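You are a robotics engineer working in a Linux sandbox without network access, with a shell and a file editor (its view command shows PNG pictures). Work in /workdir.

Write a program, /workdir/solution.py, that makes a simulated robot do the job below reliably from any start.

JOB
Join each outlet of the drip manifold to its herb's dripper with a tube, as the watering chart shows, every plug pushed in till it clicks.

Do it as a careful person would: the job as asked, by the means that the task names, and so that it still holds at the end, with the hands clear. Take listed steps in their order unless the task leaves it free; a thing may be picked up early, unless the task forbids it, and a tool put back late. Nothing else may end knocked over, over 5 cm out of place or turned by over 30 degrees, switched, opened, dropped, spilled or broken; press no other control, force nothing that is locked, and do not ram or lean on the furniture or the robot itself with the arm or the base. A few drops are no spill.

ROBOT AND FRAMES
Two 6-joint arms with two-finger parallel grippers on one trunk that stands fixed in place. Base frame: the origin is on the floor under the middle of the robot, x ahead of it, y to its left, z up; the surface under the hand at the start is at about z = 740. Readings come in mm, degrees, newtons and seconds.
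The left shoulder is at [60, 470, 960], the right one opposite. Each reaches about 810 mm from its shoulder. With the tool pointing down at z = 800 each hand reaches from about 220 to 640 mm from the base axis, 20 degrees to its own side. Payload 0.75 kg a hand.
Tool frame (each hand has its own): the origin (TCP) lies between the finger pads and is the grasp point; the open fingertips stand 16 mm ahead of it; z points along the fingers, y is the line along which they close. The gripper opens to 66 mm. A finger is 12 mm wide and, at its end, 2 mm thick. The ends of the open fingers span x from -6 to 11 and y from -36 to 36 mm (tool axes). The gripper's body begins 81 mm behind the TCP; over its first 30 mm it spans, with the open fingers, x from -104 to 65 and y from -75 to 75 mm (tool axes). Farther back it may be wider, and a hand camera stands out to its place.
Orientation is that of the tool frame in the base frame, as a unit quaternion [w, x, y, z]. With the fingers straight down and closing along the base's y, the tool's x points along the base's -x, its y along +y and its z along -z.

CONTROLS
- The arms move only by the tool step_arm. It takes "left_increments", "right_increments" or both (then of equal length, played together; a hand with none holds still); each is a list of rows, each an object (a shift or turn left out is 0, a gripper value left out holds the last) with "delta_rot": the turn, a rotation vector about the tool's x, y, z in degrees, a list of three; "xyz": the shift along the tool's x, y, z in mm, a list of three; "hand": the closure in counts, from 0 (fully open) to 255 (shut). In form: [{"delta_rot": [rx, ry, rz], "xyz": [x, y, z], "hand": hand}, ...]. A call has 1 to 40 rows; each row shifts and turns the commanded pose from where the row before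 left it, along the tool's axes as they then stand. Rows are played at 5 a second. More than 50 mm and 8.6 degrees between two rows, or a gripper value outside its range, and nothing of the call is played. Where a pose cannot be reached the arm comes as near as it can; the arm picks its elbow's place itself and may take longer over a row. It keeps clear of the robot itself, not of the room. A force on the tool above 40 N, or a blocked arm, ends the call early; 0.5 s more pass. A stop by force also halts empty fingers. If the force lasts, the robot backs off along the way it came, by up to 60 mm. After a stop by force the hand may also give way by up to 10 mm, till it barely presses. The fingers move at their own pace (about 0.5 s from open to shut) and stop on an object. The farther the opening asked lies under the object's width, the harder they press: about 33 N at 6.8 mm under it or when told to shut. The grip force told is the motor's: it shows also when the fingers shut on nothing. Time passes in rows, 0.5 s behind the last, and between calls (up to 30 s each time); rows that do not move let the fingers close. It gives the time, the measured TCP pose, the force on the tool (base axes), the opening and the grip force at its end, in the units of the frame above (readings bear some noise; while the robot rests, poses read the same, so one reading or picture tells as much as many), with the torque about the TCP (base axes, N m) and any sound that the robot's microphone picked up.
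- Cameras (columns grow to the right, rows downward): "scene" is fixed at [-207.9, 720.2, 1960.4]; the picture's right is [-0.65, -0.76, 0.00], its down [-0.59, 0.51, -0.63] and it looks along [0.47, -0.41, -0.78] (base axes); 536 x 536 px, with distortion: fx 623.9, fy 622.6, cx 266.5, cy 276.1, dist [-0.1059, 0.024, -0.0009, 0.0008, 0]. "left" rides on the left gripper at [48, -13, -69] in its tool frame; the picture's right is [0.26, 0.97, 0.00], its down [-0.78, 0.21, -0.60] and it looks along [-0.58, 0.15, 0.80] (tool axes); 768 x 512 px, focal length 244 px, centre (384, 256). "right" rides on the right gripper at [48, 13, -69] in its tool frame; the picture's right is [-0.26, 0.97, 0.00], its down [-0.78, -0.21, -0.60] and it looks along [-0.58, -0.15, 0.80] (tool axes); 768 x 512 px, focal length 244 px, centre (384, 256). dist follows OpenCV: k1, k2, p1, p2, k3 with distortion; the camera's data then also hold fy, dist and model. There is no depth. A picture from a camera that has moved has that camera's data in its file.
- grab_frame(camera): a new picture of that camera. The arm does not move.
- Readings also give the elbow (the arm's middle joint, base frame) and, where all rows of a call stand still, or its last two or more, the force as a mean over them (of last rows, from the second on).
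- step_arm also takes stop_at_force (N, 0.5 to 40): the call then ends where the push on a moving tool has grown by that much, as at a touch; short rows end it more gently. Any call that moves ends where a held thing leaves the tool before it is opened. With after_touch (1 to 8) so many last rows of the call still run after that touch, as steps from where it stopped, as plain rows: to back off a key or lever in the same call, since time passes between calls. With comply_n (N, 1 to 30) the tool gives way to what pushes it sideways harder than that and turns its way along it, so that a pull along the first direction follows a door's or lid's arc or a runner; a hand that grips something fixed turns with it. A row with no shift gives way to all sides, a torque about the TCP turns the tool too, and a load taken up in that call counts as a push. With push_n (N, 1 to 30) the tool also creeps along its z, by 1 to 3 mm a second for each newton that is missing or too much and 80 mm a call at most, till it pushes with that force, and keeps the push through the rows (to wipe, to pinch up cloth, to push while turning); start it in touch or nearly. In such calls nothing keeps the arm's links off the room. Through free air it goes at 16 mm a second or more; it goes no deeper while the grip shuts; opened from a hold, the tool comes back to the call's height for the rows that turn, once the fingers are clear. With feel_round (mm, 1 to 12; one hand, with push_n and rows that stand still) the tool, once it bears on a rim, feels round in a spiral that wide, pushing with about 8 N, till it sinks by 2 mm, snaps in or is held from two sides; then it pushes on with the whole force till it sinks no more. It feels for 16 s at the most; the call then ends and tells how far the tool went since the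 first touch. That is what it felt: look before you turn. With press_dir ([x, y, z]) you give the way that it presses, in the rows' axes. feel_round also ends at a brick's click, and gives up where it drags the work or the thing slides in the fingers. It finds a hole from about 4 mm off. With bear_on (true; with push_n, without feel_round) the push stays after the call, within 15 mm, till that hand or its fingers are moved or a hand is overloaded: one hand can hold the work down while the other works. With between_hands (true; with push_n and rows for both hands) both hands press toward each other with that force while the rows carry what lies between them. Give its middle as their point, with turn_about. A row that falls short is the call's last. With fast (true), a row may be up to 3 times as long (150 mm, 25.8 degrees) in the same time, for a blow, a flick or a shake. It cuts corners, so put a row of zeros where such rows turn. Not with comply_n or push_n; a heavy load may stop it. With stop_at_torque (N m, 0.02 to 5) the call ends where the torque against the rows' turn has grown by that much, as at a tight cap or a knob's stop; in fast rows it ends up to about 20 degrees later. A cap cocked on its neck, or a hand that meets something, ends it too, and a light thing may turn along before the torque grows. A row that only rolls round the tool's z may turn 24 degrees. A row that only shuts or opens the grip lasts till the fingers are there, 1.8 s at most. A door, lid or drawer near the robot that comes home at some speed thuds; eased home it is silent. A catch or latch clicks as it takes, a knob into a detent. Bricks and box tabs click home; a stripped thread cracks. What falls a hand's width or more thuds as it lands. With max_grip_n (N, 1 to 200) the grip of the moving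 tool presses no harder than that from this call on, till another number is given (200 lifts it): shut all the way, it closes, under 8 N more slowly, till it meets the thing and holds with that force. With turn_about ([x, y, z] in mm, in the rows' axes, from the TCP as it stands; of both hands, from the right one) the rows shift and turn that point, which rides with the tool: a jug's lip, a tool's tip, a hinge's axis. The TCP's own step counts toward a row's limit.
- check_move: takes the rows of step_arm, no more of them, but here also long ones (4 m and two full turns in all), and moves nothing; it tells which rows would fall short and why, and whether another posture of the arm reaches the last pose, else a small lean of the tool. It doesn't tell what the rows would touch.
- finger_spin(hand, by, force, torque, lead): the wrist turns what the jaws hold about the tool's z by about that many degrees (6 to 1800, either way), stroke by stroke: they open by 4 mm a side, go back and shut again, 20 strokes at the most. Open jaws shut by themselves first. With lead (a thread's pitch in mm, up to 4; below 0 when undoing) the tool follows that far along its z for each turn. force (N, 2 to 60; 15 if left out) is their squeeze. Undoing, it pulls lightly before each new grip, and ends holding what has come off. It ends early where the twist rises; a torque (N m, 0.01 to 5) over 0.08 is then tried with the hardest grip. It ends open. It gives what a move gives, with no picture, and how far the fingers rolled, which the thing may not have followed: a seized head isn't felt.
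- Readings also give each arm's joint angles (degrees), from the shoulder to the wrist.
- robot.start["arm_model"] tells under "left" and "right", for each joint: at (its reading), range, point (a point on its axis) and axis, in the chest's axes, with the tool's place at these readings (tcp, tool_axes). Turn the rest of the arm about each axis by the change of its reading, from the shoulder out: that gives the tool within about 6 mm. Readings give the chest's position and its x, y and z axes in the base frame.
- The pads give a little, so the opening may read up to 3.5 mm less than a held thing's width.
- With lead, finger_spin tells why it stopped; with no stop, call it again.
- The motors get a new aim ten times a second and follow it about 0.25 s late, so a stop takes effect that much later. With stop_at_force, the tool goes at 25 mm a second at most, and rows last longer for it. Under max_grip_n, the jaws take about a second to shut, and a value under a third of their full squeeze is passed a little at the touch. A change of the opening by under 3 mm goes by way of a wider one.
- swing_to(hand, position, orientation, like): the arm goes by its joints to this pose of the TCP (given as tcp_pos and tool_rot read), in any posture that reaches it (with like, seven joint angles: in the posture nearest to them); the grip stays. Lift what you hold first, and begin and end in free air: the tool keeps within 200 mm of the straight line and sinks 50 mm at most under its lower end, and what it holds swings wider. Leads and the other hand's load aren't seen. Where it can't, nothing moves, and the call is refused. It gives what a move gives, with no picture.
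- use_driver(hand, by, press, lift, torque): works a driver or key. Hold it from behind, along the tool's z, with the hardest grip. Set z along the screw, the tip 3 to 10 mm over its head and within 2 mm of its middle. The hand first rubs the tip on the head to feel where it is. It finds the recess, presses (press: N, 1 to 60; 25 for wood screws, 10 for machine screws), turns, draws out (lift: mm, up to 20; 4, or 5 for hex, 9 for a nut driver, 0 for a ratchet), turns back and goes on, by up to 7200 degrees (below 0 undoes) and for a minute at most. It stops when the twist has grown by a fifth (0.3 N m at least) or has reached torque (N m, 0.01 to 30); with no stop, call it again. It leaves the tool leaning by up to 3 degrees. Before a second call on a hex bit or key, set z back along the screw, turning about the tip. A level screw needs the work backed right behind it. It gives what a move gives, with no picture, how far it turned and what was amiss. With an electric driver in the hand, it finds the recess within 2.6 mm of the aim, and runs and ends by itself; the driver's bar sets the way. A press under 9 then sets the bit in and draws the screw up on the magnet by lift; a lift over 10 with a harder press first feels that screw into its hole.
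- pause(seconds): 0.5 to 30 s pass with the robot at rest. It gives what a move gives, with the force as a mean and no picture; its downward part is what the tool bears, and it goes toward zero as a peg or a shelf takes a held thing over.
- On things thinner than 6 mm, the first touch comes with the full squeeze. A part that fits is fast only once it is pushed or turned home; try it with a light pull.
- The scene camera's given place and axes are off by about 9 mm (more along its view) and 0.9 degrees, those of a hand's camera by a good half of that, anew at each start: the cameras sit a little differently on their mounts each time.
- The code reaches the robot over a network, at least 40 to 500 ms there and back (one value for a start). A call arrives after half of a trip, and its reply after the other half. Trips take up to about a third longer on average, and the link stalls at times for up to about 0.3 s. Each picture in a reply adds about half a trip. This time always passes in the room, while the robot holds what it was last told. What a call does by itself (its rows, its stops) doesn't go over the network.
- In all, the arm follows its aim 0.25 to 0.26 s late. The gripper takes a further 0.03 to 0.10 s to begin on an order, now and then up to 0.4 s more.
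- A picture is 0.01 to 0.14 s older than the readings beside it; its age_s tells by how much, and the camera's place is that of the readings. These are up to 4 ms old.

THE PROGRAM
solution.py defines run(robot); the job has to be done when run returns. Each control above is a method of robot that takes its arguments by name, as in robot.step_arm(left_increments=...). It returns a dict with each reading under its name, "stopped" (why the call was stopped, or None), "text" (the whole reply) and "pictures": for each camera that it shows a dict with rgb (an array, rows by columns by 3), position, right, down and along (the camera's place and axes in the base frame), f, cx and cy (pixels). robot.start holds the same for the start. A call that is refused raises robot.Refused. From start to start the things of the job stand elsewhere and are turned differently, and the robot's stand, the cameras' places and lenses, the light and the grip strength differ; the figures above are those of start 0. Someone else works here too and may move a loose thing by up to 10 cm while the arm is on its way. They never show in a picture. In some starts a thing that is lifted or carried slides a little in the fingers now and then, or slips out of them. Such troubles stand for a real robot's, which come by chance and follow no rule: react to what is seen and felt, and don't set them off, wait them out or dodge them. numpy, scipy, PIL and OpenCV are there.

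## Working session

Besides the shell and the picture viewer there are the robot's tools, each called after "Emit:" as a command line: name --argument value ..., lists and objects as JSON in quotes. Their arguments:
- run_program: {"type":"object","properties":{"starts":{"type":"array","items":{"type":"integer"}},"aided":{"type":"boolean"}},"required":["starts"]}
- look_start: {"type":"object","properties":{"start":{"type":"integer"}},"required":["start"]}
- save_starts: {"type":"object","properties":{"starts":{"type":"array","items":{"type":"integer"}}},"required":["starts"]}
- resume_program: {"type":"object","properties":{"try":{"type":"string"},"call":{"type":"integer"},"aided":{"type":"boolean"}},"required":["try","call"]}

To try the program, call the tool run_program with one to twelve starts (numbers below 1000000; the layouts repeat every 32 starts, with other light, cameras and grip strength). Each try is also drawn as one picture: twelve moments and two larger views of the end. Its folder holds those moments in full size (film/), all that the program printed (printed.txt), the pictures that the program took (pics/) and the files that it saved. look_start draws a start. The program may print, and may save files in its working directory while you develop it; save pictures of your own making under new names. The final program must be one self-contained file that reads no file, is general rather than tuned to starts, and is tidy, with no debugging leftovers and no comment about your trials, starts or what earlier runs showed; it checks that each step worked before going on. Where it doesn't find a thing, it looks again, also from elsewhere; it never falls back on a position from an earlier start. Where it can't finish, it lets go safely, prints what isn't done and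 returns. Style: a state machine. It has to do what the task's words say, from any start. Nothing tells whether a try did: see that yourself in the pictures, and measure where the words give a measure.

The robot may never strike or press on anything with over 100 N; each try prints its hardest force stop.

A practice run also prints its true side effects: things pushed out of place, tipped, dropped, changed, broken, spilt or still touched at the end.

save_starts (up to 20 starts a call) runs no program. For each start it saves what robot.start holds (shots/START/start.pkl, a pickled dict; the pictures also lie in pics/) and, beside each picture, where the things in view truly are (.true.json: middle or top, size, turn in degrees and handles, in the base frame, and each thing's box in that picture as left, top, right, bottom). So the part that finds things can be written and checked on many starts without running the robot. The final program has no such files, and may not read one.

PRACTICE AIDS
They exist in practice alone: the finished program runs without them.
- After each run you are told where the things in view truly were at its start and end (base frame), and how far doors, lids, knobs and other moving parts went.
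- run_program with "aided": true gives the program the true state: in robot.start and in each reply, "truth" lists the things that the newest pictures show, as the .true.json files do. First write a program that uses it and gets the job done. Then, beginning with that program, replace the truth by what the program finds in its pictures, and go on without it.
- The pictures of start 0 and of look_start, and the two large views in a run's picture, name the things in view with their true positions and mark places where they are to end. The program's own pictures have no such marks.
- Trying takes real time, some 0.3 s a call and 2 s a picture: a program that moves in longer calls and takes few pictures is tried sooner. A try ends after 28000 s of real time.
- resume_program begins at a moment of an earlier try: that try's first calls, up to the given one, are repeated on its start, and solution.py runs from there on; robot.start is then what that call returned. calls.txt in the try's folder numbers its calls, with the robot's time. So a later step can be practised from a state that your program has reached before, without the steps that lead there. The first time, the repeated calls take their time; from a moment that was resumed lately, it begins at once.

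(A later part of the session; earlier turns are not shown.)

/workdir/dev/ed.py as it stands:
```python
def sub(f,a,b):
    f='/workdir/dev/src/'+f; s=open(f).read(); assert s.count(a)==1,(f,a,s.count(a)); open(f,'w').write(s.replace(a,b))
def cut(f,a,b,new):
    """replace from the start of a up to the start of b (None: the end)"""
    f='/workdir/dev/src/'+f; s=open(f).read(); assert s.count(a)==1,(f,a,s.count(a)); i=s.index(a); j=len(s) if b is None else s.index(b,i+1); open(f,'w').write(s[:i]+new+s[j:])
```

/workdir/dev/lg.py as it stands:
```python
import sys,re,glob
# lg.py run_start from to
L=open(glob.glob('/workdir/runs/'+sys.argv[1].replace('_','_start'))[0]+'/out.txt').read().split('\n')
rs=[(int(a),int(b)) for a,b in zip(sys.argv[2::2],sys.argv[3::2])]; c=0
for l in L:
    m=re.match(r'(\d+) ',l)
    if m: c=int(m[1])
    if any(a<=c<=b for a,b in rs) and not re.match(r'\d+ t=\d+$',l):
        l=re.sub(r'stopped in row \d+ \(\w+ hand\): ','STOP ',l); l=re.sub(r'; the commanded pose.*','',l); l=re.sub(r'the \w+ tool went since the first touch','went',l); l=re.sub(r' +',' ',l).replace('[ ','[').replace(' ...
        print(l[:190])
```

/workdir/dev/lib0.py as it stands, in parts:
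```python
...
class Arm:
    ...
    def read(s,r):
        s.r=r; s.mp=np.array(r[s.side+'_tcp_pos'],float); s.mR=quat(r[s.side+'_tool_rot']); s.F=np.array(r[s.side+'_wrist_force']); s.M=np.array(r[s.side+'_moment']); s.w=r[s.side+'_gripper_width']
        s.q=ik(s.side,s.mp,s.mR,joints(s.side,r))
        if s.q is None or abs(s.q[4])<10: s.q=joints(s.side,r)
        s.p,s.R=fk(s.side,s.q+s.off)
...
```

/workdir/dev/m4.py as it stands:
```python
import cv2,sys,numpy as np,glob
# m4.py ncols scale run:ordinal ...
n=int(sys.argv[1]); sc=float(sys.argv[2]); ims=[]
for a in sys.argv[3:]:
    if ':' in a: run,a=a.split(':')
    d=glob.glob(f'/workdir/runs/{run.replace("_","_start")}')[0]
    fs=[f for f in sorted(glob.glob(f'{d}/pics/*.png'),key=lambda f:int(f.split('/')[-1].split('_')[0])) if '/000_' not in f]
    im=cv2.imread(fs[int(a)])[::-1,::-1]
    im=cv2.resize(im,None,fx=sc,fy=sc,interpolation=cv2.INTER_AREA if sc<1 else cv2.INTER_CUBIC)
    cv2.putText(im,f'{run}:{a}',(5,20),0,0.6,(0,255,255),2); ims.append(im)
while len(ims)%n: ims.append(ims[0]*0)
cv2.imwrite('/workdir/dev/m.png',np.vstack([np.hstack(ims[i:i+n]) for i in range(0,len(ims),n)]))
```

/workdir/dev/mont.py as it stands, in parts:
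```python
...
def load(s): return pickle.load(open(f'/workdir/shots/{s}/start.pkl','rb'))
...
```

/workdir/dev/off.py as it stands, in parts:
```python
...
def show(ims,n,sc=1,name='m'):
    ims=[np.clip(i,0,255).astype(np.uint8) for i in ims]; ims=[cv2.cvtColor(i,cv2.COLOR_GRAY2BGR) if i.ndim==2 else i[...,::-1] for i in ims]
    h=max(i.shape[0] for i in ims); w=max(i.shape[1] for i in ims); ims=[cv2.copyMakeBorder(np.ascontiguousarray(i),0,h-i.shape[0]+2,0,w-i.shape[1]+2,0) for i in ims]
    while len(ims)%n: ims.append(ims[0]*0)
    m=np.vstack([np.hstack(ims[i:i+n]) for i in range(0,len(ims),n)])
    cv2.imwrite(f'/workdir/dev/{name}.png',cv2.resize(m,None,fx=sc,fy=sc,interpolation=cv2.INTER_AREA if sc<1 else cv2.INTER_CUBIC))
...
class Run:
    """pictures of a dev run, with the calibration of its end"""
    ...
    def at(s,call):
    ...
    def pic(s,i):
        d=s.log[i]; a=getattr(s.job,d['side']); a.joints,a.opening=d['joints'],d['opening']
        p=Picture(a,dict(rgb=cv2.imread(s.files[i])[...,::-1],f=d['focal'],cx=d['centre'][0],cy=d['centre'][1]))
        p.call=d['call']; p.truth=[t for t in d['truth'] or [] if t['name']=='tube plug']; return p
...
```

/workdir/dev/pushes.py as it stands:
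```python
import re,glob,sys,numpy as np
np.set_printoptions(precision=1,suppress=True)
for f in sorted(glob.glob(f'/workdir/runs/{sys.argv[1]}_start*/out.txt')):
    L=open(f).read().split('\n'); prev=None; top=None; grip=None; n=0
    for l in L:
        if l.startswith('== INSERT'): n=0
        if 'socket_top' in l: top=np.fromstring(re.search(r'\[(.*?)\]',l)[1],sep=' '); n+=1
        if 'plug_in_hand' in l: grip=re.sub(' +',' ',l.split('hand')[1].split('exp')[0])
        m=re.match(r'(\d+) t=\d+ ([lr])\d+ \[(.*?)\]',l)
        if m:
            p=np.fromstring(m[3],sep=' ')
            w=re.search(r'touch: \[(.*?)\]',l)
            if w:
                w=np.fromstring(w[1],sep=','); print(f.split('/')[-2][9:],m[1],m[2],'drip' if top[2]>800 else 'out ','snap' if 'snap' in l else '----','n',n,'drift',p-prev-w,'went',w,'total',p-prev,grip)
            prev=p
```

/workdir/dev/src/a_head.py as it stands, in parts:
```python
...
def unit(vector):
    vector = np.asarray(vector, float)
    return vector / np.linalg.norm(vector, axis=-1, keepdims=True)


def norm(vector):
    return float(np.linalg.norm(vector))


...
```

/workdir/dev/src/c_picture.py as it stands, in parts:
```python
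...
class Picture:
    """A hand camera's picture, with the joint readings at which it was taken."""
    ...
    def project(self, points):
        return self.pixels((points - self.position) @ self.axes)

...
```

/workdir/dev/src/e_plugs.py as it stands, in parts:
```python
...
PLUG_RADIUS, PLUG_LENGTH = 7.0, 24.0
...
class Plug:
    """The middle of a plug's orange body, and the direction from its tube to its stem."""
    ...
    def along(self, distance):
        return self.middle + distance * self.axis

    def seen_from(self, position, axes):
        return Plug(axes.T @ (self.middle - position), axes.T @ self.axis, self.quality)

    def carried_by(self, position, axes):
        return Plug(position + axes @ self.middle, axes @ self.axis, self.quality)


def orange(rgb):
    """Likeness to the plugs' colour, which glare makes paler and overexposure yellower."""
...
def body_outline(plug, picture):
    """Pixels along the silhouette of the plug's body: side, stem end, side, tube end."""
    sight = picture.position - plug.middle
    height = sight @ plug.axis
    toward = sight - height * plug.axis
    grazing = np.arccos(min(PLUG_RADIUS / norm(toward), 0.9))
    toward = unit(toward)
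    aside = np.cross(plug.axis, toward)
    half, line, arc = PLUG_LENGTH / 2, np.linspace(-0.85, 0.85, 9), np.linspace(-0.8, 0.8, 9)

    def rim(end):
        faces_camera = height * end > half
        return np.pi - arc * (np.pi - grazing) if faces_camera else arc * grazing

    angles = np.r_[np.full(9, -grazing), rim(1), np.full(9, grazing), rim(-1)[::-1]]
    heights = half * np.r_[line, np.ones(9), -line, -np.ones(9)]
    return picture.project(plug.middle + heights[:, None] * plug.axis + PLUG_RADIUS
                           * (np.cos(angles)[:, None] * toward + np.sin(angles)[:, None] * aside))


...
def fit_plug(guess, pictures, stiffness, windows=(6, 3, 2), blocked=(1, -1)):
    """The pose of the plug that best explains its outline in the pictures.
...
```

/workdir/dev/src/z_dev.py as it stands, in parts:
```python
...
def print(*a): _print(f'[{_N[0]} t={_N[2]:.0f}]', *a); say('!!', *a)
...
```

```bash
cd /workdir; ls runs/022_start4 runs/022_start4/film; cat runs/022_start4/printed.txt | head -50; python -c "
import json
d=json.load(open('shots/0/pics/'+[f for f in __import__('os').listdir('shots/0/pics') if 'scene' in f and 'true' in f][0]))
print(json.dumps(d)[:2500])"
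```

```text
runs/022_start4:
calls.txt
film
film.png
log.pkl
out.txt
pics
printed.txt
solution.py

runs/022_start4/film:
00_0s.png
01_27s.png
02_64s.png
03_94s.png
04_119s.png
05_157s.png
06_216s.png
07_269s.png
08_341s.png
09_425s.png
10_555s.png
11_683s.png
[62] push  [-0.6, -1.2, -7.8] snap
[88] push  [0.4, -3.1, -8.8] snap
[127] push  [1.8, 3.9, -6.9] snap
[155] push  [0.4, -2.8, -9.5] snap
[192] push  [2.5, 4.7, -8.8] snap
[220] push  [2.2, -3.9, -10.4] snap
[256] push  [2.0, -3.6, -7.4] snap
[282] push  [2.3, 0.5, -8.6] snap
[321] push  [0.9, -3.6, -6.7] snap
[347] push  [6.9, 1.8, -6.9] None
[348 t=514] INSERT: the plug has not clicked
[356] push  [1.0, 0.1, -6.0] snap
[384 t=567] TAKE: the hanging plug is not seen
[396 t=584] TAKE: the hanging plug is not seen
[408 t=600] TAKE: the hanging plug is not seen
[420 t=617] TAKE: the hanging plug is not seen
[449 t=664] TAKE: the hanging plug is not seen
[463 t=683] TAKE: the hanging plug is not seen
[463 t=683] Not done: outlet 2 is not joined to its dripper.
taken [0, 2, 3, 4, 5] [1, 2, 3, 4, 5] calls 463 pics 140 t 683 real 2524
{"time_s": 0.0, "things": [{"name": "drip tube", "centre": [558.0, 322.0, 743.0], "corners": [[476.0, 274.0, 747.0], [481.0, 272.0, 746.0], [632.0, 343.0, 742.0], [618.0, 367.0, 742.0]], "top_z": 747.0, "box": [151, 304, 200, 328]}, {"name": "tube plug", "centre": [476.0, 317.0, 747.0], "size": [14.0, 14.0, 42.0], "yaw": -117.0, "tilt": 90, "foot_top_z": [740.0, 754.0]}, {"name": "tube plug", "centre": [459.0, 283.0, 747.0], "size": [14.0, 14.0, 42.0], "yaw": -117.0, "tilt": 90, "foot_top_z": [740.0, 754.0]}, {"name": "drip tube", "centre": [441.0, 471.0, 743.0], "corners": [[348.0, 462.0, 747.0], [368.0, 430.0, 747.0], [522.0, 475.0, 742.0], [514.0, 499.0, 742.0]], "top_z": 747.0, "box": [130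, 366, 193, 418]}, {"name": "tube plug", "centre": [332.0, 452.0, 747.0], "size": [14.0, 14.0, 42.0], "yaw": -57.0, "tilt": 90, "foot_top_z": [740.0, 754.0], "box": [187, 414, 206, 424]}, {"name": "tube plug", "centre": [352.0, 420.0, 747.0], "size": [14.0, 14.0, 42.0], "yaw": -57.0, "tilt": 90, "foot_top_z": [740.0, 754.0], "box": [192, 399, 212, 408]}, {"name": "drip tube", "centre": [617.0, 572.0, 743.0], "corners": [[529.0, 551.0, 747.0], [546.0, 517.0, 747.0], [694.0, 595.0, 742.0], [681.0, 617.0, 742.0]], "top_z": 747.0, "box": [46, 346, 115, 384]}, {"name": "tube plug", "centre": [512.0, 543.0, 747.0], "size": [14.0, 14.0, 42.0], "yaw": -64.0, "tilt": 90, "foot_top_z": [740.0, 754.0], "box": [105, 382, 122, 392]}, {"name": "tube plug", "centre": [528.0, 509.0, 747.0], "size": [14.0, 14.0, 42.0], "yaw": -64.0, "tilt": 91, "foot_top_z": [740.0, 755.0], "box": [114, 368, 132, 378]}, {"name": "drip tube", "centre": [470.0, -190.0, 743.0], "corners": [[380.0, -171.0, 747.0], [533.0, -241.0, 742.0], [542.0, -218.0, 742.0], [407.0, -122.0, 747.0]], "top_z": 747.0, "box": [346, 223, 381, 261]}, {"name": "tube plug", "centre": [391.0, -111.0, 747.0], "size": [14.0, 14.0, 42.0], "yaw": -124.0, "tilt": 90, "foot_top_z": [740.0, 754.0], "box": [357, 260, 365, 274]}, {"name": "tube plug", "centre": [362.0, -163.0, 747.0], "size": [14.0, 14.0, 42.0], "yaw": -116.0, "tilt": 90, "foot_top_z": [740.0, 754.0], "box": [379, 256, 388, 270]}, {"name": "drip tube", "centre": [465.0, -244.0, 745.0], "corners": [[376.0, -234.0, 747.0], [378.0, -273.0, 747.0], [545.0, -249.0, 744.0], [541.0, -225.0, 748.0]], "top_z": 749.0, "box": [353, 217, 406, 247]}, {"name": "tube plug", "centre": [357.0, -236.0, 747.0], "size": [14.0, 14.0, 42.0], "yaw": -85.0, "tilt": 89, "foot_top_z": [739.0, 75
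```

View /workdir/start0/pics/000_scene.png

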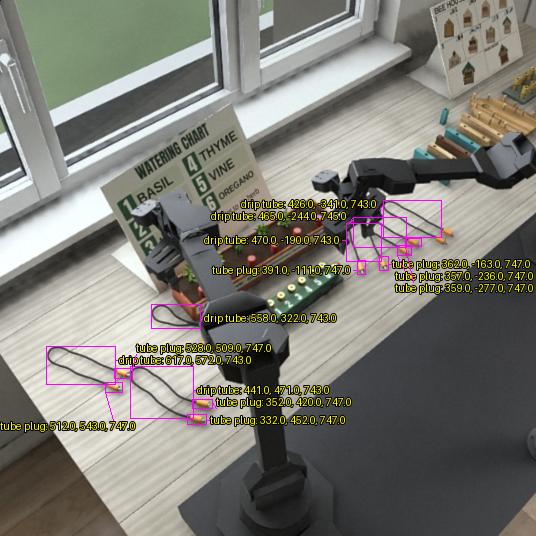

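View /workdir/runs/022_start4/film.png

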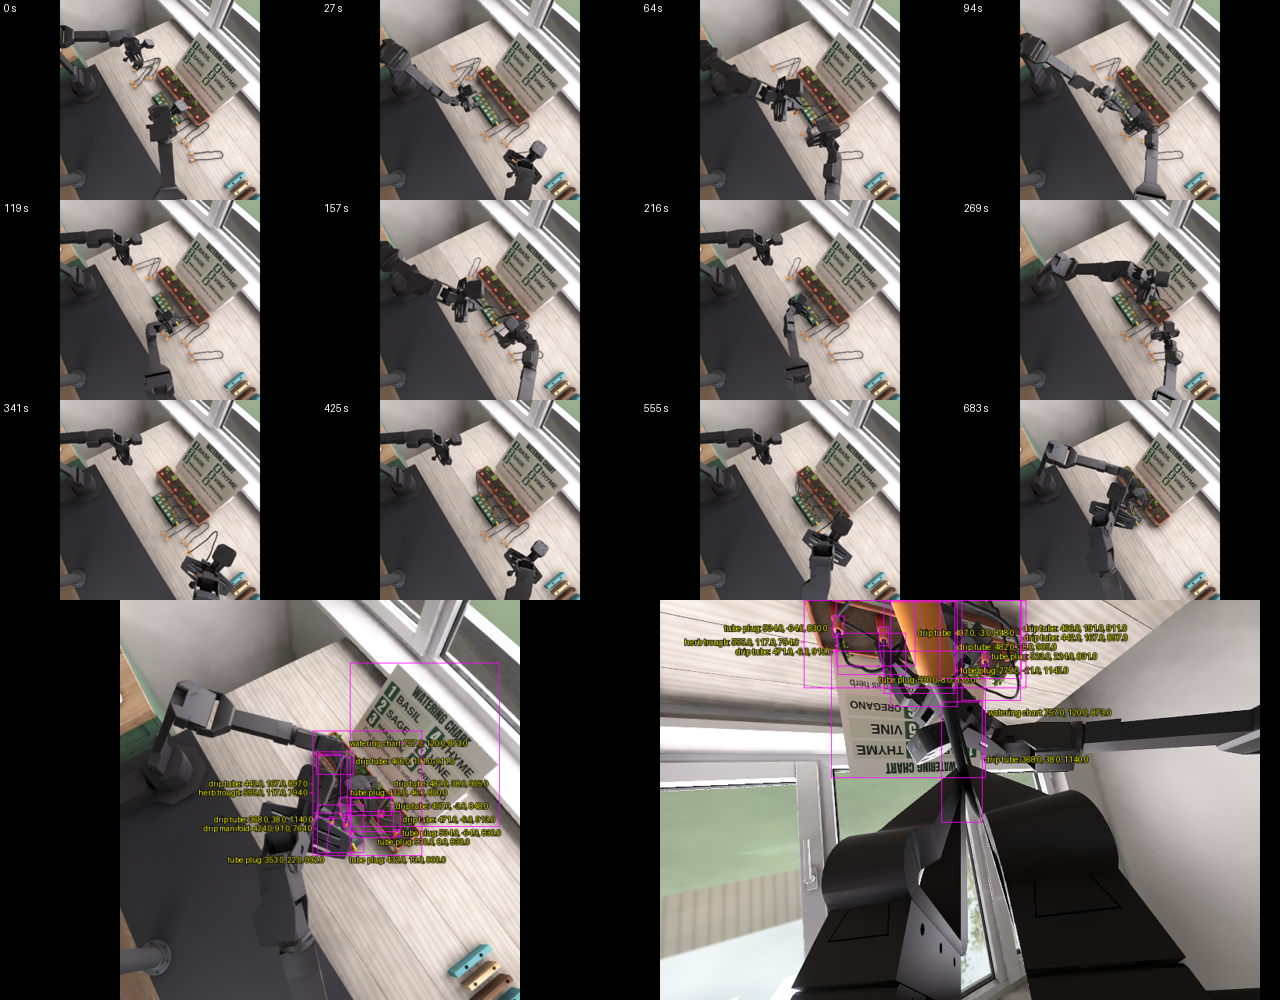

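```bash
cd /workdir/dev; python pushes.py 022; python lg.py 022_4 357 400
```

```text
0 71 r drip snap n 2 drift [  3.1   0.2 -11.2] went [-0.1 -0.2 -7.8] total [  3.   0. -19.]  [ 7.6 -0.6 14.9] pitch 54 q=0.72 
3 60 r drip ---- n 2 drift [ 0.9  2.6 -8.8] went [ 1.1  1.4 -5.2] total [  2.   4. -14.]  [10.7 -0.1 11.7] pitch 53 q=0.69 
3 68 r drip snap n 2 drift [  0.2   2.3 -15.1] went [-1.2 -2.3 -7.9] total [ -1.   0. -23.]  [10.9 -0.1 10.2] pitch 57 q=0.75 
3 94 r out  snap n 2 drift [ 1.2  3.3 -9.6] went [  1.8  -4.3 -12.4] total [  3.  -1. -22.]  [11.1 -0.3 17.9] pitch 56 q=0.69 
3 131 r drip ---- n 2 drift [ 0.   2.3 -9.7] went [ -1.   -2.3 -10.3] total [ -1.   0. -20.]  [ 9.7 -0.2 12.1] pitch 54 q=0.81 
3 142 r drip ---- n 2 drift [ -4.5   6.4 -19.4] went [ 2.5 -0.4 -7.6] total [ -2.   6. -27.]  [-0.5 -1.9 30.2] pitch 56 q=0.50 
3 191 r drip snap n 2 drift [ 0.3  1.5 -8.3] went [ -0.3  -2.5 -11.7] total [  0.  -1. -20.]  [ 8.1 -0.2 12.3] pitch 52 q=0.69 
3 217 r out  snap n 2 drift [ 2.1  2.4 -7.9] went [ 1.9 -1.4 -9.1] total [  4.   1. -17.]  [10.7 -0.2 13.2] pitch 53 q=0.58 
3 254 r drip snap n 2 drift [ 1.1  2.4 -8.5] went [-0.1 -2.4 -9.5] total [  1.   0. -18.]  [ 8.6 -0.7 12.8] pitch 52 q=0.72 
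3 280 r out  snap n 2 drift [  1.6   0.2 -11.2] went [ 3.4 -0.2 -6.8] total [  5.   0. -18.]  [10. -0.6 14. ] pitch 54 q=0.69 
3 318 l drip snap n 2 drift [ 3.4 -1.2 -9.8] went [ 0.6 -1.8 -7.2] total [  4.  -3. -17.]  [ 7.4 0.4 13.4] pitch 52 q=0.75 
3 344 l out  ---- n 2 drift [ 1.5 -0.5 -9.2] went [-13.5  -3.5 -17.8] total [-12.  -4. -27.]  [ 6.2 1.4 14.5] pitch 50 q=0.69 
3 353 l out  ---- n 2 drift [ 2.7 -0.9 -6.8] went [-11.7  -3.1  -9.2] total [ -9.  -4. -16.]  [6. 0.6 8.5] pitch 72 q=0.64 
4 62 r drip snap n 2 drift [  0.6   0.2 -11.2] went [-0.6 -1.2 -7.8] total [  0.  -1. -19.]  [ 4.7 -0.5 17.5] pitch 51 q=0.67 
4 88 r out  snap n 2 drift [ 2.6  2.1 -8.2] went [ 0.4 -3.1 -8.8] total [  3.  -1. -17.]  [ 9.1 -0.4 17.7] pitch 57 q=0.72 
4 127 r drip snap n 2 drift [ -0.8   2.1 -13.1] went [ 1.8  3.9 -6.9] total [  1.   6. -20.]  [ 6.4 -0.4 17.1] pitch 54 q=0.50 
4 155 r out  snap n 2 drift [  2.6   2.8 -11.5] went [ 0.4 -2.8 -9.5] total [  3.   0. -21.]  [ 9.8 0.1 12.8] pitch 53 q=0.78 
4 192 r drip snap n 2 drift [ -0.5   1.3 -12.2] went [ 2.5  4.7 -8.8] total [  2.   6. -21.]  [ 6.6 -0.6 16.3] pitch 57 q=0.72 
4 220 r out  snap n 2 drift [  1.8   3.9 -10.6] went [  2.2  -3.9 -10.4] total [  4.   0. -21.]  [ 9.3 -0. 12.5] pitch 56 q=0.58 
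4 256 l drip snap n 2 drift [  1.   -1.4 -12.6] went [ 2.  -3.6 -7.4] total [  3.  -5. -20.]  [ 4.8 0.9 17.5] pitch 52 q=0.69 
4 282 l out  snap n 2 drift [ -1.3   0.5 -10.4] went [ 2.3  0.5 -8.6] total [  1.   1. -19.]  [ 7.7 0. 16.6] pitch 58 q=0.53 
4 321 l drip snap n 2 drift [  1.1  -1.4 -10.3] went [ 0.9 -3.6 -6.7] total [  2.  -5. -17.]  [ 6.8 0.3 13.2] pitch 50 q=0.64 
4 347 l out  ---- n 2 drift [ 1.1 -1.8 -8.1] went [ 6.9  1.8 -6.9] total [  8.   0. -15.]  [ 7.5 0.1 10.6] pitch 52 q=0.67 
4 356 l out  snap n 2 drift [  2.   -0.1 -12. ] went [ 1.   0.1 -6. ] total [  3.   0. -18.]  [7. 0.1 7.9] pitch 64 q=0.78 
5 60 r drip snap n 2 drift [  1.8   2.  -11.5] went [ 0.2  0.  -7.5] total [  2.   2. -19.]  [ 8.5 -0.5 14. ] pitch 49 q=0.78 
5 88 r out  snap n 2 drift [ 1.3  3.4 -9.6] went [  2.7  -2.4 -10.4] total [  4.   1. -20.]  [10.8 -0. 10.2] pitch 52 q=0.72 
5 127 r drip snap n 2 drift [  0.    2.5 -12.9] went [ 1.   1.5 -8.1] total [  1.   4. -21.]  [ 7.7 -0.3 12.5] pitch 51 q=0.64 
357 t=526 l1 [422 78 818] F=[0 1 -1] w=26.5
358 t=528 l5 [382 79 827] F=[1 -4 -3] w=26.5
359 t=528 l2 [322 78 867] F=[0 -4 -3] w=26.5
== CHOOSE call 359 outlet 3 real 1998
== FETCH call 359 outlet 1 real 1998
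360 t=536 l37 [345 351 1029] F=[-3 1 -3] w=26.5
361 t=537 r1 [346 -245 1033] F=[0 -2 -1] w=66.0
362 t=539 r3 [387 -242 1004] F=[-4 -2 -2] w=66.0
363 PIC 115 right
 plan_pick [401.6 -165.2 746.9] [-95 -32 0] q=0.92 -> [463.3 -150.3 743.1] tail 64.0 open 24.0 cost 0.7 z [0. 0. -100.]
 plan_pick [389.9 -129. 746.8] [-95 -32 -1] q=0.89 -> [443.6 -114. 743.1] tail 56.0 open 24.0 cost 0.9 z [21. 3. -98.]
364 t=541 r6 [472 -141 853] F=[-6 -5 0] w=66.0
365 PIC 116 right
 plan_pick [403.6 -165.7 744.7] [-95 -31 4] q=1.00 -> [457.5 -151.5 738.6] tail 56.0 open 24.0 cost 0.5 z [21. 2. -98.]
 plan_pick [391.3 -130. 746.9] [-95 -31 0] q=0.64 -> [444.8 -113.9 742.7] tail 56.0 open 24.0 cost 1.9 z [21. 3. -98.]
366 t=542 r3 [453 -147 772] F=[4 3 -1] w=66.0
367 PIC 117 right
 plan_pick [402.2 -167.2 745.7] [-95 -32 0] q=1.00 -> [463.9 -152.1 741.9] tail 64.0 open 24.0 cost 0.3 z [0. 0. -100.]
368 t=544 r1 [453 -147 772] F=[2 2 -1] w=24.1
369 t=545 r3 [472 -145 777] F=[-5 -3 0] w=24.1
370 t=546 r1 [471 -144 775] F=[-5 -3 1] w=24.1
371 t=546 r1 [472 -144 772] F=[2 1 1] w=24.1
372 t=547 r1 [470 -146 769] F=[4 4 -2] w=24.1
 settled [-0.3 -0.6 -2.3]
373 t=550 r12 [472 -145 757] F=[1 1 2] w=24.0 STOP the force on the tool changed by as much as was asked
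374 t=551 r1 [472 -145 758] F=[1 2 0] w=3.4
375 t=555 r17 [326 -150 1175] F=[0 0 -2] w=3.2
== PRESENT call 375 outlet 1 real 2054
376 t=557 r6 [300 8 1201] F=[-1 -6 -4] w=3.2
== TAKE call 376 outlet 1 real 2061
377 t=558 l1 [346 351 1031] F=[0 -1 0] w=65.5
378 t=562 l15 [378 166 1010] F=[-3 2 0] w=65.5
379 PIC 118 left (353, 37, 993, 22) (267, -19, 1145, 56)
 plugs_in_air exp [354.1 34.4 975. ] [0 0 -100] q=1.00
381 PIC 119 left (353, 37, 994, 22) (267, -19, 1145, 56)
 plugs_in_air exp [354.1 34.4 975. ] [0 0 -100] q=1.00
383 PIC 120 left (353, 37, 994, 22) (267, -18, 1145, 56)
 plugs_in_air exp [354.1 34.4 975. ] [0 0 -100] q=1.00
!! TAKE: the hanging plug is not seen
== RECOVER call 384 outlet 1 real 2101
386 t=569 l1 [378 165 1011] F=[-3 1 -1] w=65.5
387 t=573 l17 [343 348 1031] F=[2 0 0] w=65.5
== PRESENT call 387 outlet 1 real 2128
388 t=574 r1 [303 7 1201] F=[2 7 5] w=3.2
== TAKE call 388 outlet 1 real 2130
389 t=575 l1 [343 349 1031] F=[2 0 1] w=65.5
390 t=578 l15 [380 164 1008] F=[-3 2 -1] w=65.5
391 PIC 121 left (356, 34, 992, 22) (270, -22, 1144, 56)
 plugs_in_air exp [354.1 34.4 975. ] [0 0 -100] q=1.00
393 PIC 122 left (356, 34, 992, 22) (270, -22, 1144, 56)
 plugs_in_air exp [354.1 34.4 975. ] [0 0 -100] q=1.00
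395 PIC 123 left (356, 33, 992, 22) (270, -22, 1144, 56)
 plugs_in_air exp [354.1 34.4 975. ] [0 0 -100] q=1.00
!! TAKE: the hanging plug is not seen
== RECOVER call 396 outlet 1 real 2169
398 t=586 l1 [381 163 1009] F=[-2 2 0] w=65.5
399 t=590 l17 [346 350 1031] F=[3 0 1] w=65.5
== PRESENT call 399 outlet 1 real 2196
400 t=591 r1 [304 5 1202] F=[-2 -6 -4] w=3.2
== TAKE call 400 outlet 1 real 2199
```

```bash
cd /workdir/dev; cat > t3.py <<'E'
exec(open('off.py').read())
D=[]
for pd,t,e,f,d in pickle.load(open('inhand.pkl','rb')):
    p=Picture.__new__(Picture); p.__dict__.update(pd); p.rgb=p.rgb.astype(np.float32); p.arm=type('A',(),dict(mount=pd['arm'][0],side=pd['arm'][1]))()
    D.append((p,Plug(**t),Plug(**e),Plug(**f),d))
def pitch(p): return np.degrees(np.arctan2(p.axis[0],p.axis[2]))
def ev(name,fn):
    E=[]
    for p,t,e,f,d in D:
        r=fn(p,f); fw=np.array([-t.axis[2],0,t.axis[0]]); dd=r.along(22)-t.along(22)
        E.append([dd@fw,dd[1],dd@t.axis,pitch(r)-pitch(t),r.quality])
    E=np.array(E); print(f'{name:28s}','med',np.median(E,0),'sd',1.48*np.median(np.abs(E-np.median(E,0)),0),'max',np.abs(E-np.median(E,0)).max(0)[:4]); return E
E
cat > e.py <<'E'
exec(open('t3.py').read())
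ev('take',lambda p,f:f)
bo=body_outline; be=body_edges
def variant(top,wa,wm,wy):
    global body_outline,body_edges
    def body_outline(plug,picture):
        sight = picture.position - plug.middle; height = sight @ plug.axis; toward = sight - height * plug.axis
        grazing = np.arccos(min(PLUG_RADIUS / norm(toward), 0.9)); toward = unit(toward); aside = np.cross(plug.axis, toward)
        half, line, arc = PLUG_LENGTH / 2, np.linspace(-0.85, 0.85, 9), np.linspace(-0.8, 0.8, 9)
        def rim(end):
            faces = height*end > half+(0.3*norm(sight) if top=='near' else 0)
            return np.pi - arc * (np.pi - grazing) if faces else arc * grazing
        angles = np.r_[np.full(9, -grazing), rim(1), np.full(9, grazing), rim(-1)[::-1]]
        heights = half * np.r_[line, np.ones(9), -line, -np.ones(9)]
        return picture.project(plug.middle + heights[:, None] * plug.axis + PLUG_RADIUS*(np.cos(angles)[:, None] * toward + np.sin(angles)[:, None] * aside))
    def body_edges(*a):
        e,n,w=be(*a)
        if top=='none': w[27:]=0
        if top=='weak': w[27:]*=0.3
        return e,n,w
    def fn(p,x):
        pose=p.tool_position,p.tool_axes
        def st(plug):
            own=plug.seen_from(*pose); return np.r_[wy*own.middle[1],150*own.axis[1],wa*(own.axis-x.axis),wm*(own.middle-x.middle)]
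        return fit_plug(x.carried_by(*pose),[p],st,(8,4,3,2),(1 if p.arm.mount[0][1]>0 else -1,)).seen_from(*pose)
    return ev(f'{top} {wa} {wm} {wy}',fn)
for top in ('far','near','none'):
    for wa,wm,wy in ((8,.2,5),(40,.2,5),(40,.2,1)): variant(top,wa,wm,wy)
E
python e.py
```

```text
take                         med [ 1.27  0.   -1.45  2.5   1.  ] sd [2.8  0.   1.78 2.96 0.  ] max [ 9.51  0.1   3.25 12.5 ]
far 8 0.2 5                  med [ 1.21 -0.14  0.46  4.57  0.72] sd [2.28 0.79 1.04 4.48 0.12] max [ 9.99  3.83  2.21 30.91]
far 40 0.2 5                 med [ 2.46 -0.22  0.66  3.17  0.72] sd [1.74 0.75 1.35 3.23 0.08] max [ 4.72  3.56  3.4  11.57]
far 40 0.2 1                 med [ 2.63 -0.27  0.71  2.89  0.72] sd [1.72 0.69 1.39 3.05 0.08] max [19.92  3.67  4.75 11.1 ]
near 8 0.2 5                 med [-0.1  -0.01 -0.93  0.43  0.72] sd [2.08 0.7  1.22 1.75 0.08] max [6.32 3.53 2.2  9.23]
near 40 0.2 5                med [-0.06 -0.03 -0.99  1.02  0.72] sd [2.05 0.67 1.24 2.05 0.08] max [6.82 3.54 2.5  9.74]
near 40 0.2 1                med [-0.09 -0.05 -0.98  1.12  0.69] sd [1.96 0.69 1.19 2.16 0.08] max [6.34 3.58 2.62 9.86]
none 8 0.2 5                 med [ 1.28 -0.07 -0.9  -2.97  0.56] sd [2.55 0.61 1.03 2.46 0.06] max [4.42 3.16 4.25 7.1 ]
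none 40 0.2 5                med [ 0.44 -0.06 -0.81  0.07  0.56] sd [2.01 0.77 1.07 2.42 0.06] max [5.74 3.33 4.31 7.64]
none 40 0.2 1                med [ 0.47 -0.05 -1.18 -0.09  0.56] sd [2.06 0.84 1.04 2.21 0.08] max [5.62 3.35 4.43 8.  ]
```

```bash
cd /workdir/dev; cat > e.py <<'E'
exec(open('ed.py').read())
sub('e_plugs.py','''        faces_camera = height * end > half
''','''        faces_camera = height * end > half + 0.3 * norm(sight)
''')
sub('e_plugs.py','''    """Pixels along the silhouette of the plug's body: side, stem end, side, tube end."""''','''    """Pixels along the outline of the plug's orange: side, stem end, side, tube end.

    An end face that is seen at a low angle shines grey, and is left out.
    """''')
E
python e.py; grep -h -B1 "plugs_in_air  exp" ../runs/02[012]*/out.txt | grep -c PIC; for r in 022_start0 022_start3 022_start4 022_start5 021_start0 021_start3; do echo $r $(grep -B1 "plugs_in_air  exp" ../runs/$r/out.txt | grep PIC | awk '{print $3}'); done; grep -h '!!' ../runs/022_start[035]/out.txt
```

```text
25
022_start0
022_start3 113 114 115 116 117 118
022_start4 118 119 120 121 122 123 124 125 126 127 128 129 133 134 135 137 138 139
022_start5
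021_start0
021_start3
!! FETCH: the tube is not where it was
!! INSERT: the outlets are not clearly in sight
!! INSERT: the outlets are not clearly in sight
!! INSERT: the outlets are not clearly in sight
!! INSERT: the outlets are not clearly in sight
!! UNPLUG: a move was stopped: stopped in row 4 (right hand): the force on the tool passed its limit at 40 N (the readings are from after the stop); the commanded pose is now the measured one
!! Not done: outlet 1 is not joined to its dripper.
!! Not done: outlet 2 is not joined to its dripper.
!! Not done: outlet 3 is not joined to its dripper.
!! Not done: outlet 4 is not joined to its dripper.
!! Not done: outlet 5 is not joined to its dripper.
!! Not done: outlet 6 is not joined to its dripper.
!! INSERT: the plug has not clicked
!! INSERT: the plug has not clicked
!! INSERT: the plug is not clearly seen between the fingers
!! INSERT: the plug has not clicked
!! INSERT: the right arm does not reach dripper 5
!! INSERT: the plug has not clicked
!! INSERT: the plug has not clicked
!! INSERT: the outlets are not clearly in sight
!! INSERT: the outlets are not clearly in sight
!! TAKE: the hanging plug is not seen
!! TAKE: the hanging plug is not seen
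!! Not done: outlet 1 is not joined to its dripper.
!! Not done: outlet 2 is not joined to its dripper.
!! Not done: outlet 4 is not joined to its dripper.
!! TAKE: the right arm does not reach outlet 3
!! TAKE: the right arm does not reach outlet 3
!! TAKE: the right arm does not reach outlet 3
!! TAKE: the right arm does not reach outlet 3
!! UNPLUG: a move was stopped: stopped in row 4 (right hand): the force on the tool passed its limit at 40 N (the readings are from after the stop); the commanded pose is now the measured one
!! PRESENT: a move was stopped: stopped in row 5 (right hand): the force on the tool passed its limit at 40 N (the readings are from after the stop); the commanded pose is now the measured one
!! Not done: outlet 1 is not joined to its dripper.
!! Not done: outlet 2 is not joined to its dripper.
!! Not done: outlet 3 is not joined to its dripper.
!! Not done: outlet 4 is not joined to its dripper.
!! Not done: outlet 5 is not joined to its dripper.
```

```bash
cd /workdir/dev; python m4.py 2 0.8 022_4:118 133 137 022_3:113
```

```text
(no output)
```

View /workdir/dev/m.png

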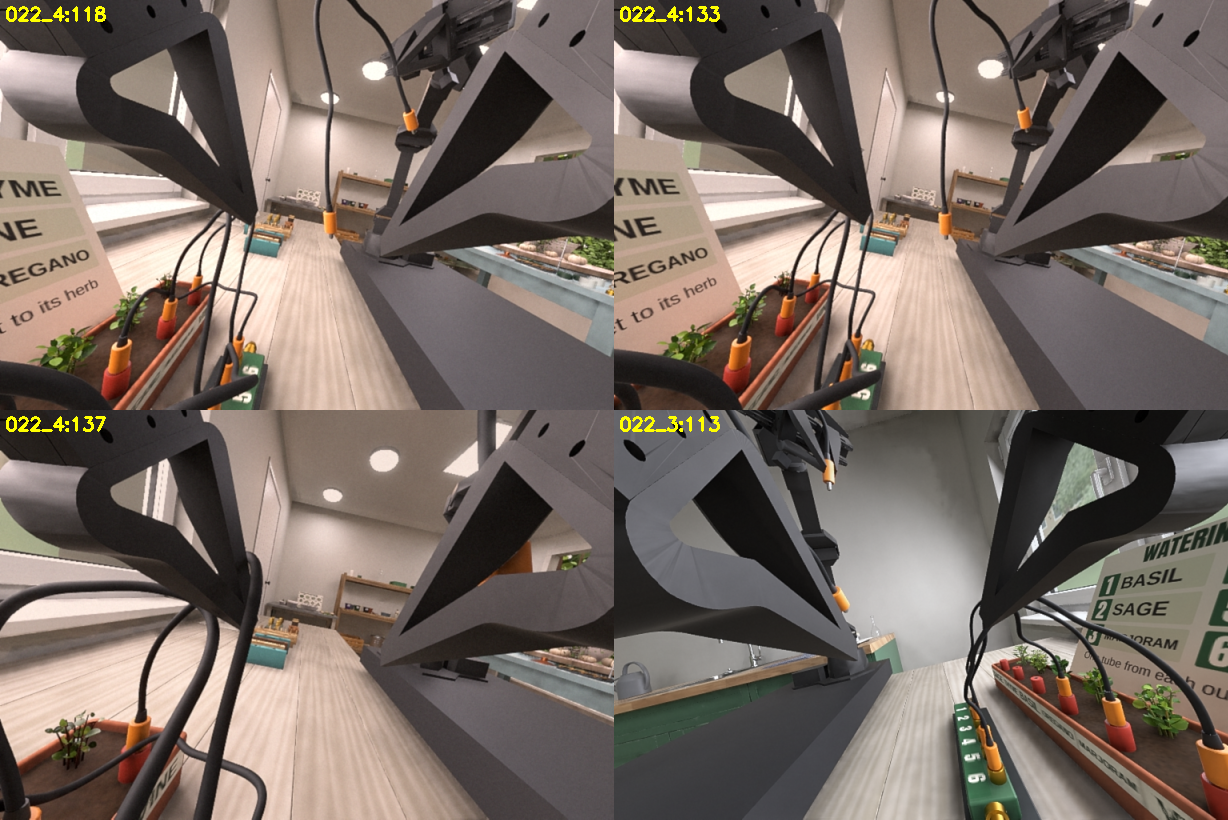

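```bash
cd /workdir/dev; python lg.py 022_4 421 463 | grep -v "^[0-9]* t=" | head -40; cat > e.py <<'E'
exec(open('off.py').read())
R=Run('022_start4'); ims=[]
for i in (118,130,131,132):
    R.at(R.log[i]['call']); p=R.pic(i); t=min(p.truth,key=lambda t:abs(t['centre'][2]-990)); c=np.clip(np.round(p.project(np.array(t['centre'],float))).astype(int),50,p.size-50)
    im=p.rgb[c[1]-50:c[1]+50,c[0]-50:c[0]+50][::-1,::-1]; sat=(im[...,0]-im[...,2])/(np.minimum(im[...,0],180)+12)
    ims+=[im,orange(im)*255,sat*255]
    if i==118: print(im[48,36:64].round().astype(int).tolist())
show(ims,6,2)
E
python e.py
```

```text
== RECOVER call 424 outlet 1 real 2337
== FETCH call 428 outlet 1 real 2348
431 PIC 130 right
 plan_pick [286.2 -281.3 746.1] [-85 -53 1] q=0.86 -> [332.4 -250.1 741.5] tail 56.0 open 24.0 cost 0.6 z [0. 0. -100.]
433 PIC 131 right
 plan_pick [282.8 -283.3 745.2] [-86 -52 0] q=0.97 -> [328.1 -250.5 741.1] tail 56.0 open 24.0 cost 0.1 z [0. 0. -100.]
435 PIC 132 right
 plan_pick [282.3 -282.3 744.3] [-86 -51 1] q=0.97 -> [327.9 -250. 739.7] tail 56.0 open 24.0 cost 0.1 z [0. 0. -100.]
 settled [0.9 0.4 0.4]
== PRESENT call 440 outlet 1 real 2388
== TAKE call 441 outlet 1 real 2395
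444 PIC 133 left (355, 35, 988, 21) (273, -20, 1143, 53)
 plugs_in_air exp [354.1 34.4 975. ] [0 0 -100] q=1.00
446 PIC 134 left (355, 35, 988, 21) (273, -20, 1143, 53)
 plugs_in_air exp [354.1 34.4 975. ] [0 0 -100] q=1.00
448 PIC 135 left (355, 35, 988, 21) (273, -19, 1143, 53)
 plugs_in_air exp [354.1 34.4 975. ] [0 0 -100] q=1.00
!! TAKE: the hanging plug is not seen
== RECOVER call 449 outlet 1 real 2436
== PRESENT call 452 outlet 1 real 2458
== TAKE call 453 outlet 1 real 2462
456 PIC 136 left (357, 33, 990, 21) (274, -21, 1144, 52)
 plugs_in_air [399.7 -58. 950.9] [3 -12 -99] q=0.56 exp [354.1 34.4 975. ] [0 0 -100] q=1.00
458 PIC 137 left (353, 15, 990, 21) (273, -18, 1144, 52)
 plugs_in_air exp [399.7 -58. 950.9] [2 -6 -100] q=1.00
460 PIC 138 left (353, 22, 992, 25) (274, -21, 1144, 52)
 plugs_in_air exp [399.7 -58. 950.9] [2 -6 -100] q=1.00
462 PIC 139 left (353, 22, 992, 25) (275, -21, 1145, 52)
 plugs_in_air exp [399.7 -58. 950.9] [2 -6 -100] q=1.00
!! TAKE: the hanging plug is not seen
!! Not done: outlet 2 is not joined to its dripper.

[[79, 69, 59], [85, 75, 66], [88, 78, 66], [88, 79, 66], [91, 82, 72], [87, 79, 68], [80, 69, 59], [81, 70, 60], [82, 70, 60], [82, 67, 54], [88, 65, 39], [160, 129, 81], [255, 226, 153], [255, 217, 126], [255, 196, 99], [253, 179, 80], [253, 169, 68], [253, 162, 60], [254, 155, 57], [245, 144, 51], [228, 134, 45], [210, 120, 40], [194, 109, 35], [177, 97, 33], [161, 87, 30], [148, 82, 30], [147, 91, 45], [143, 98, 66]]
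```

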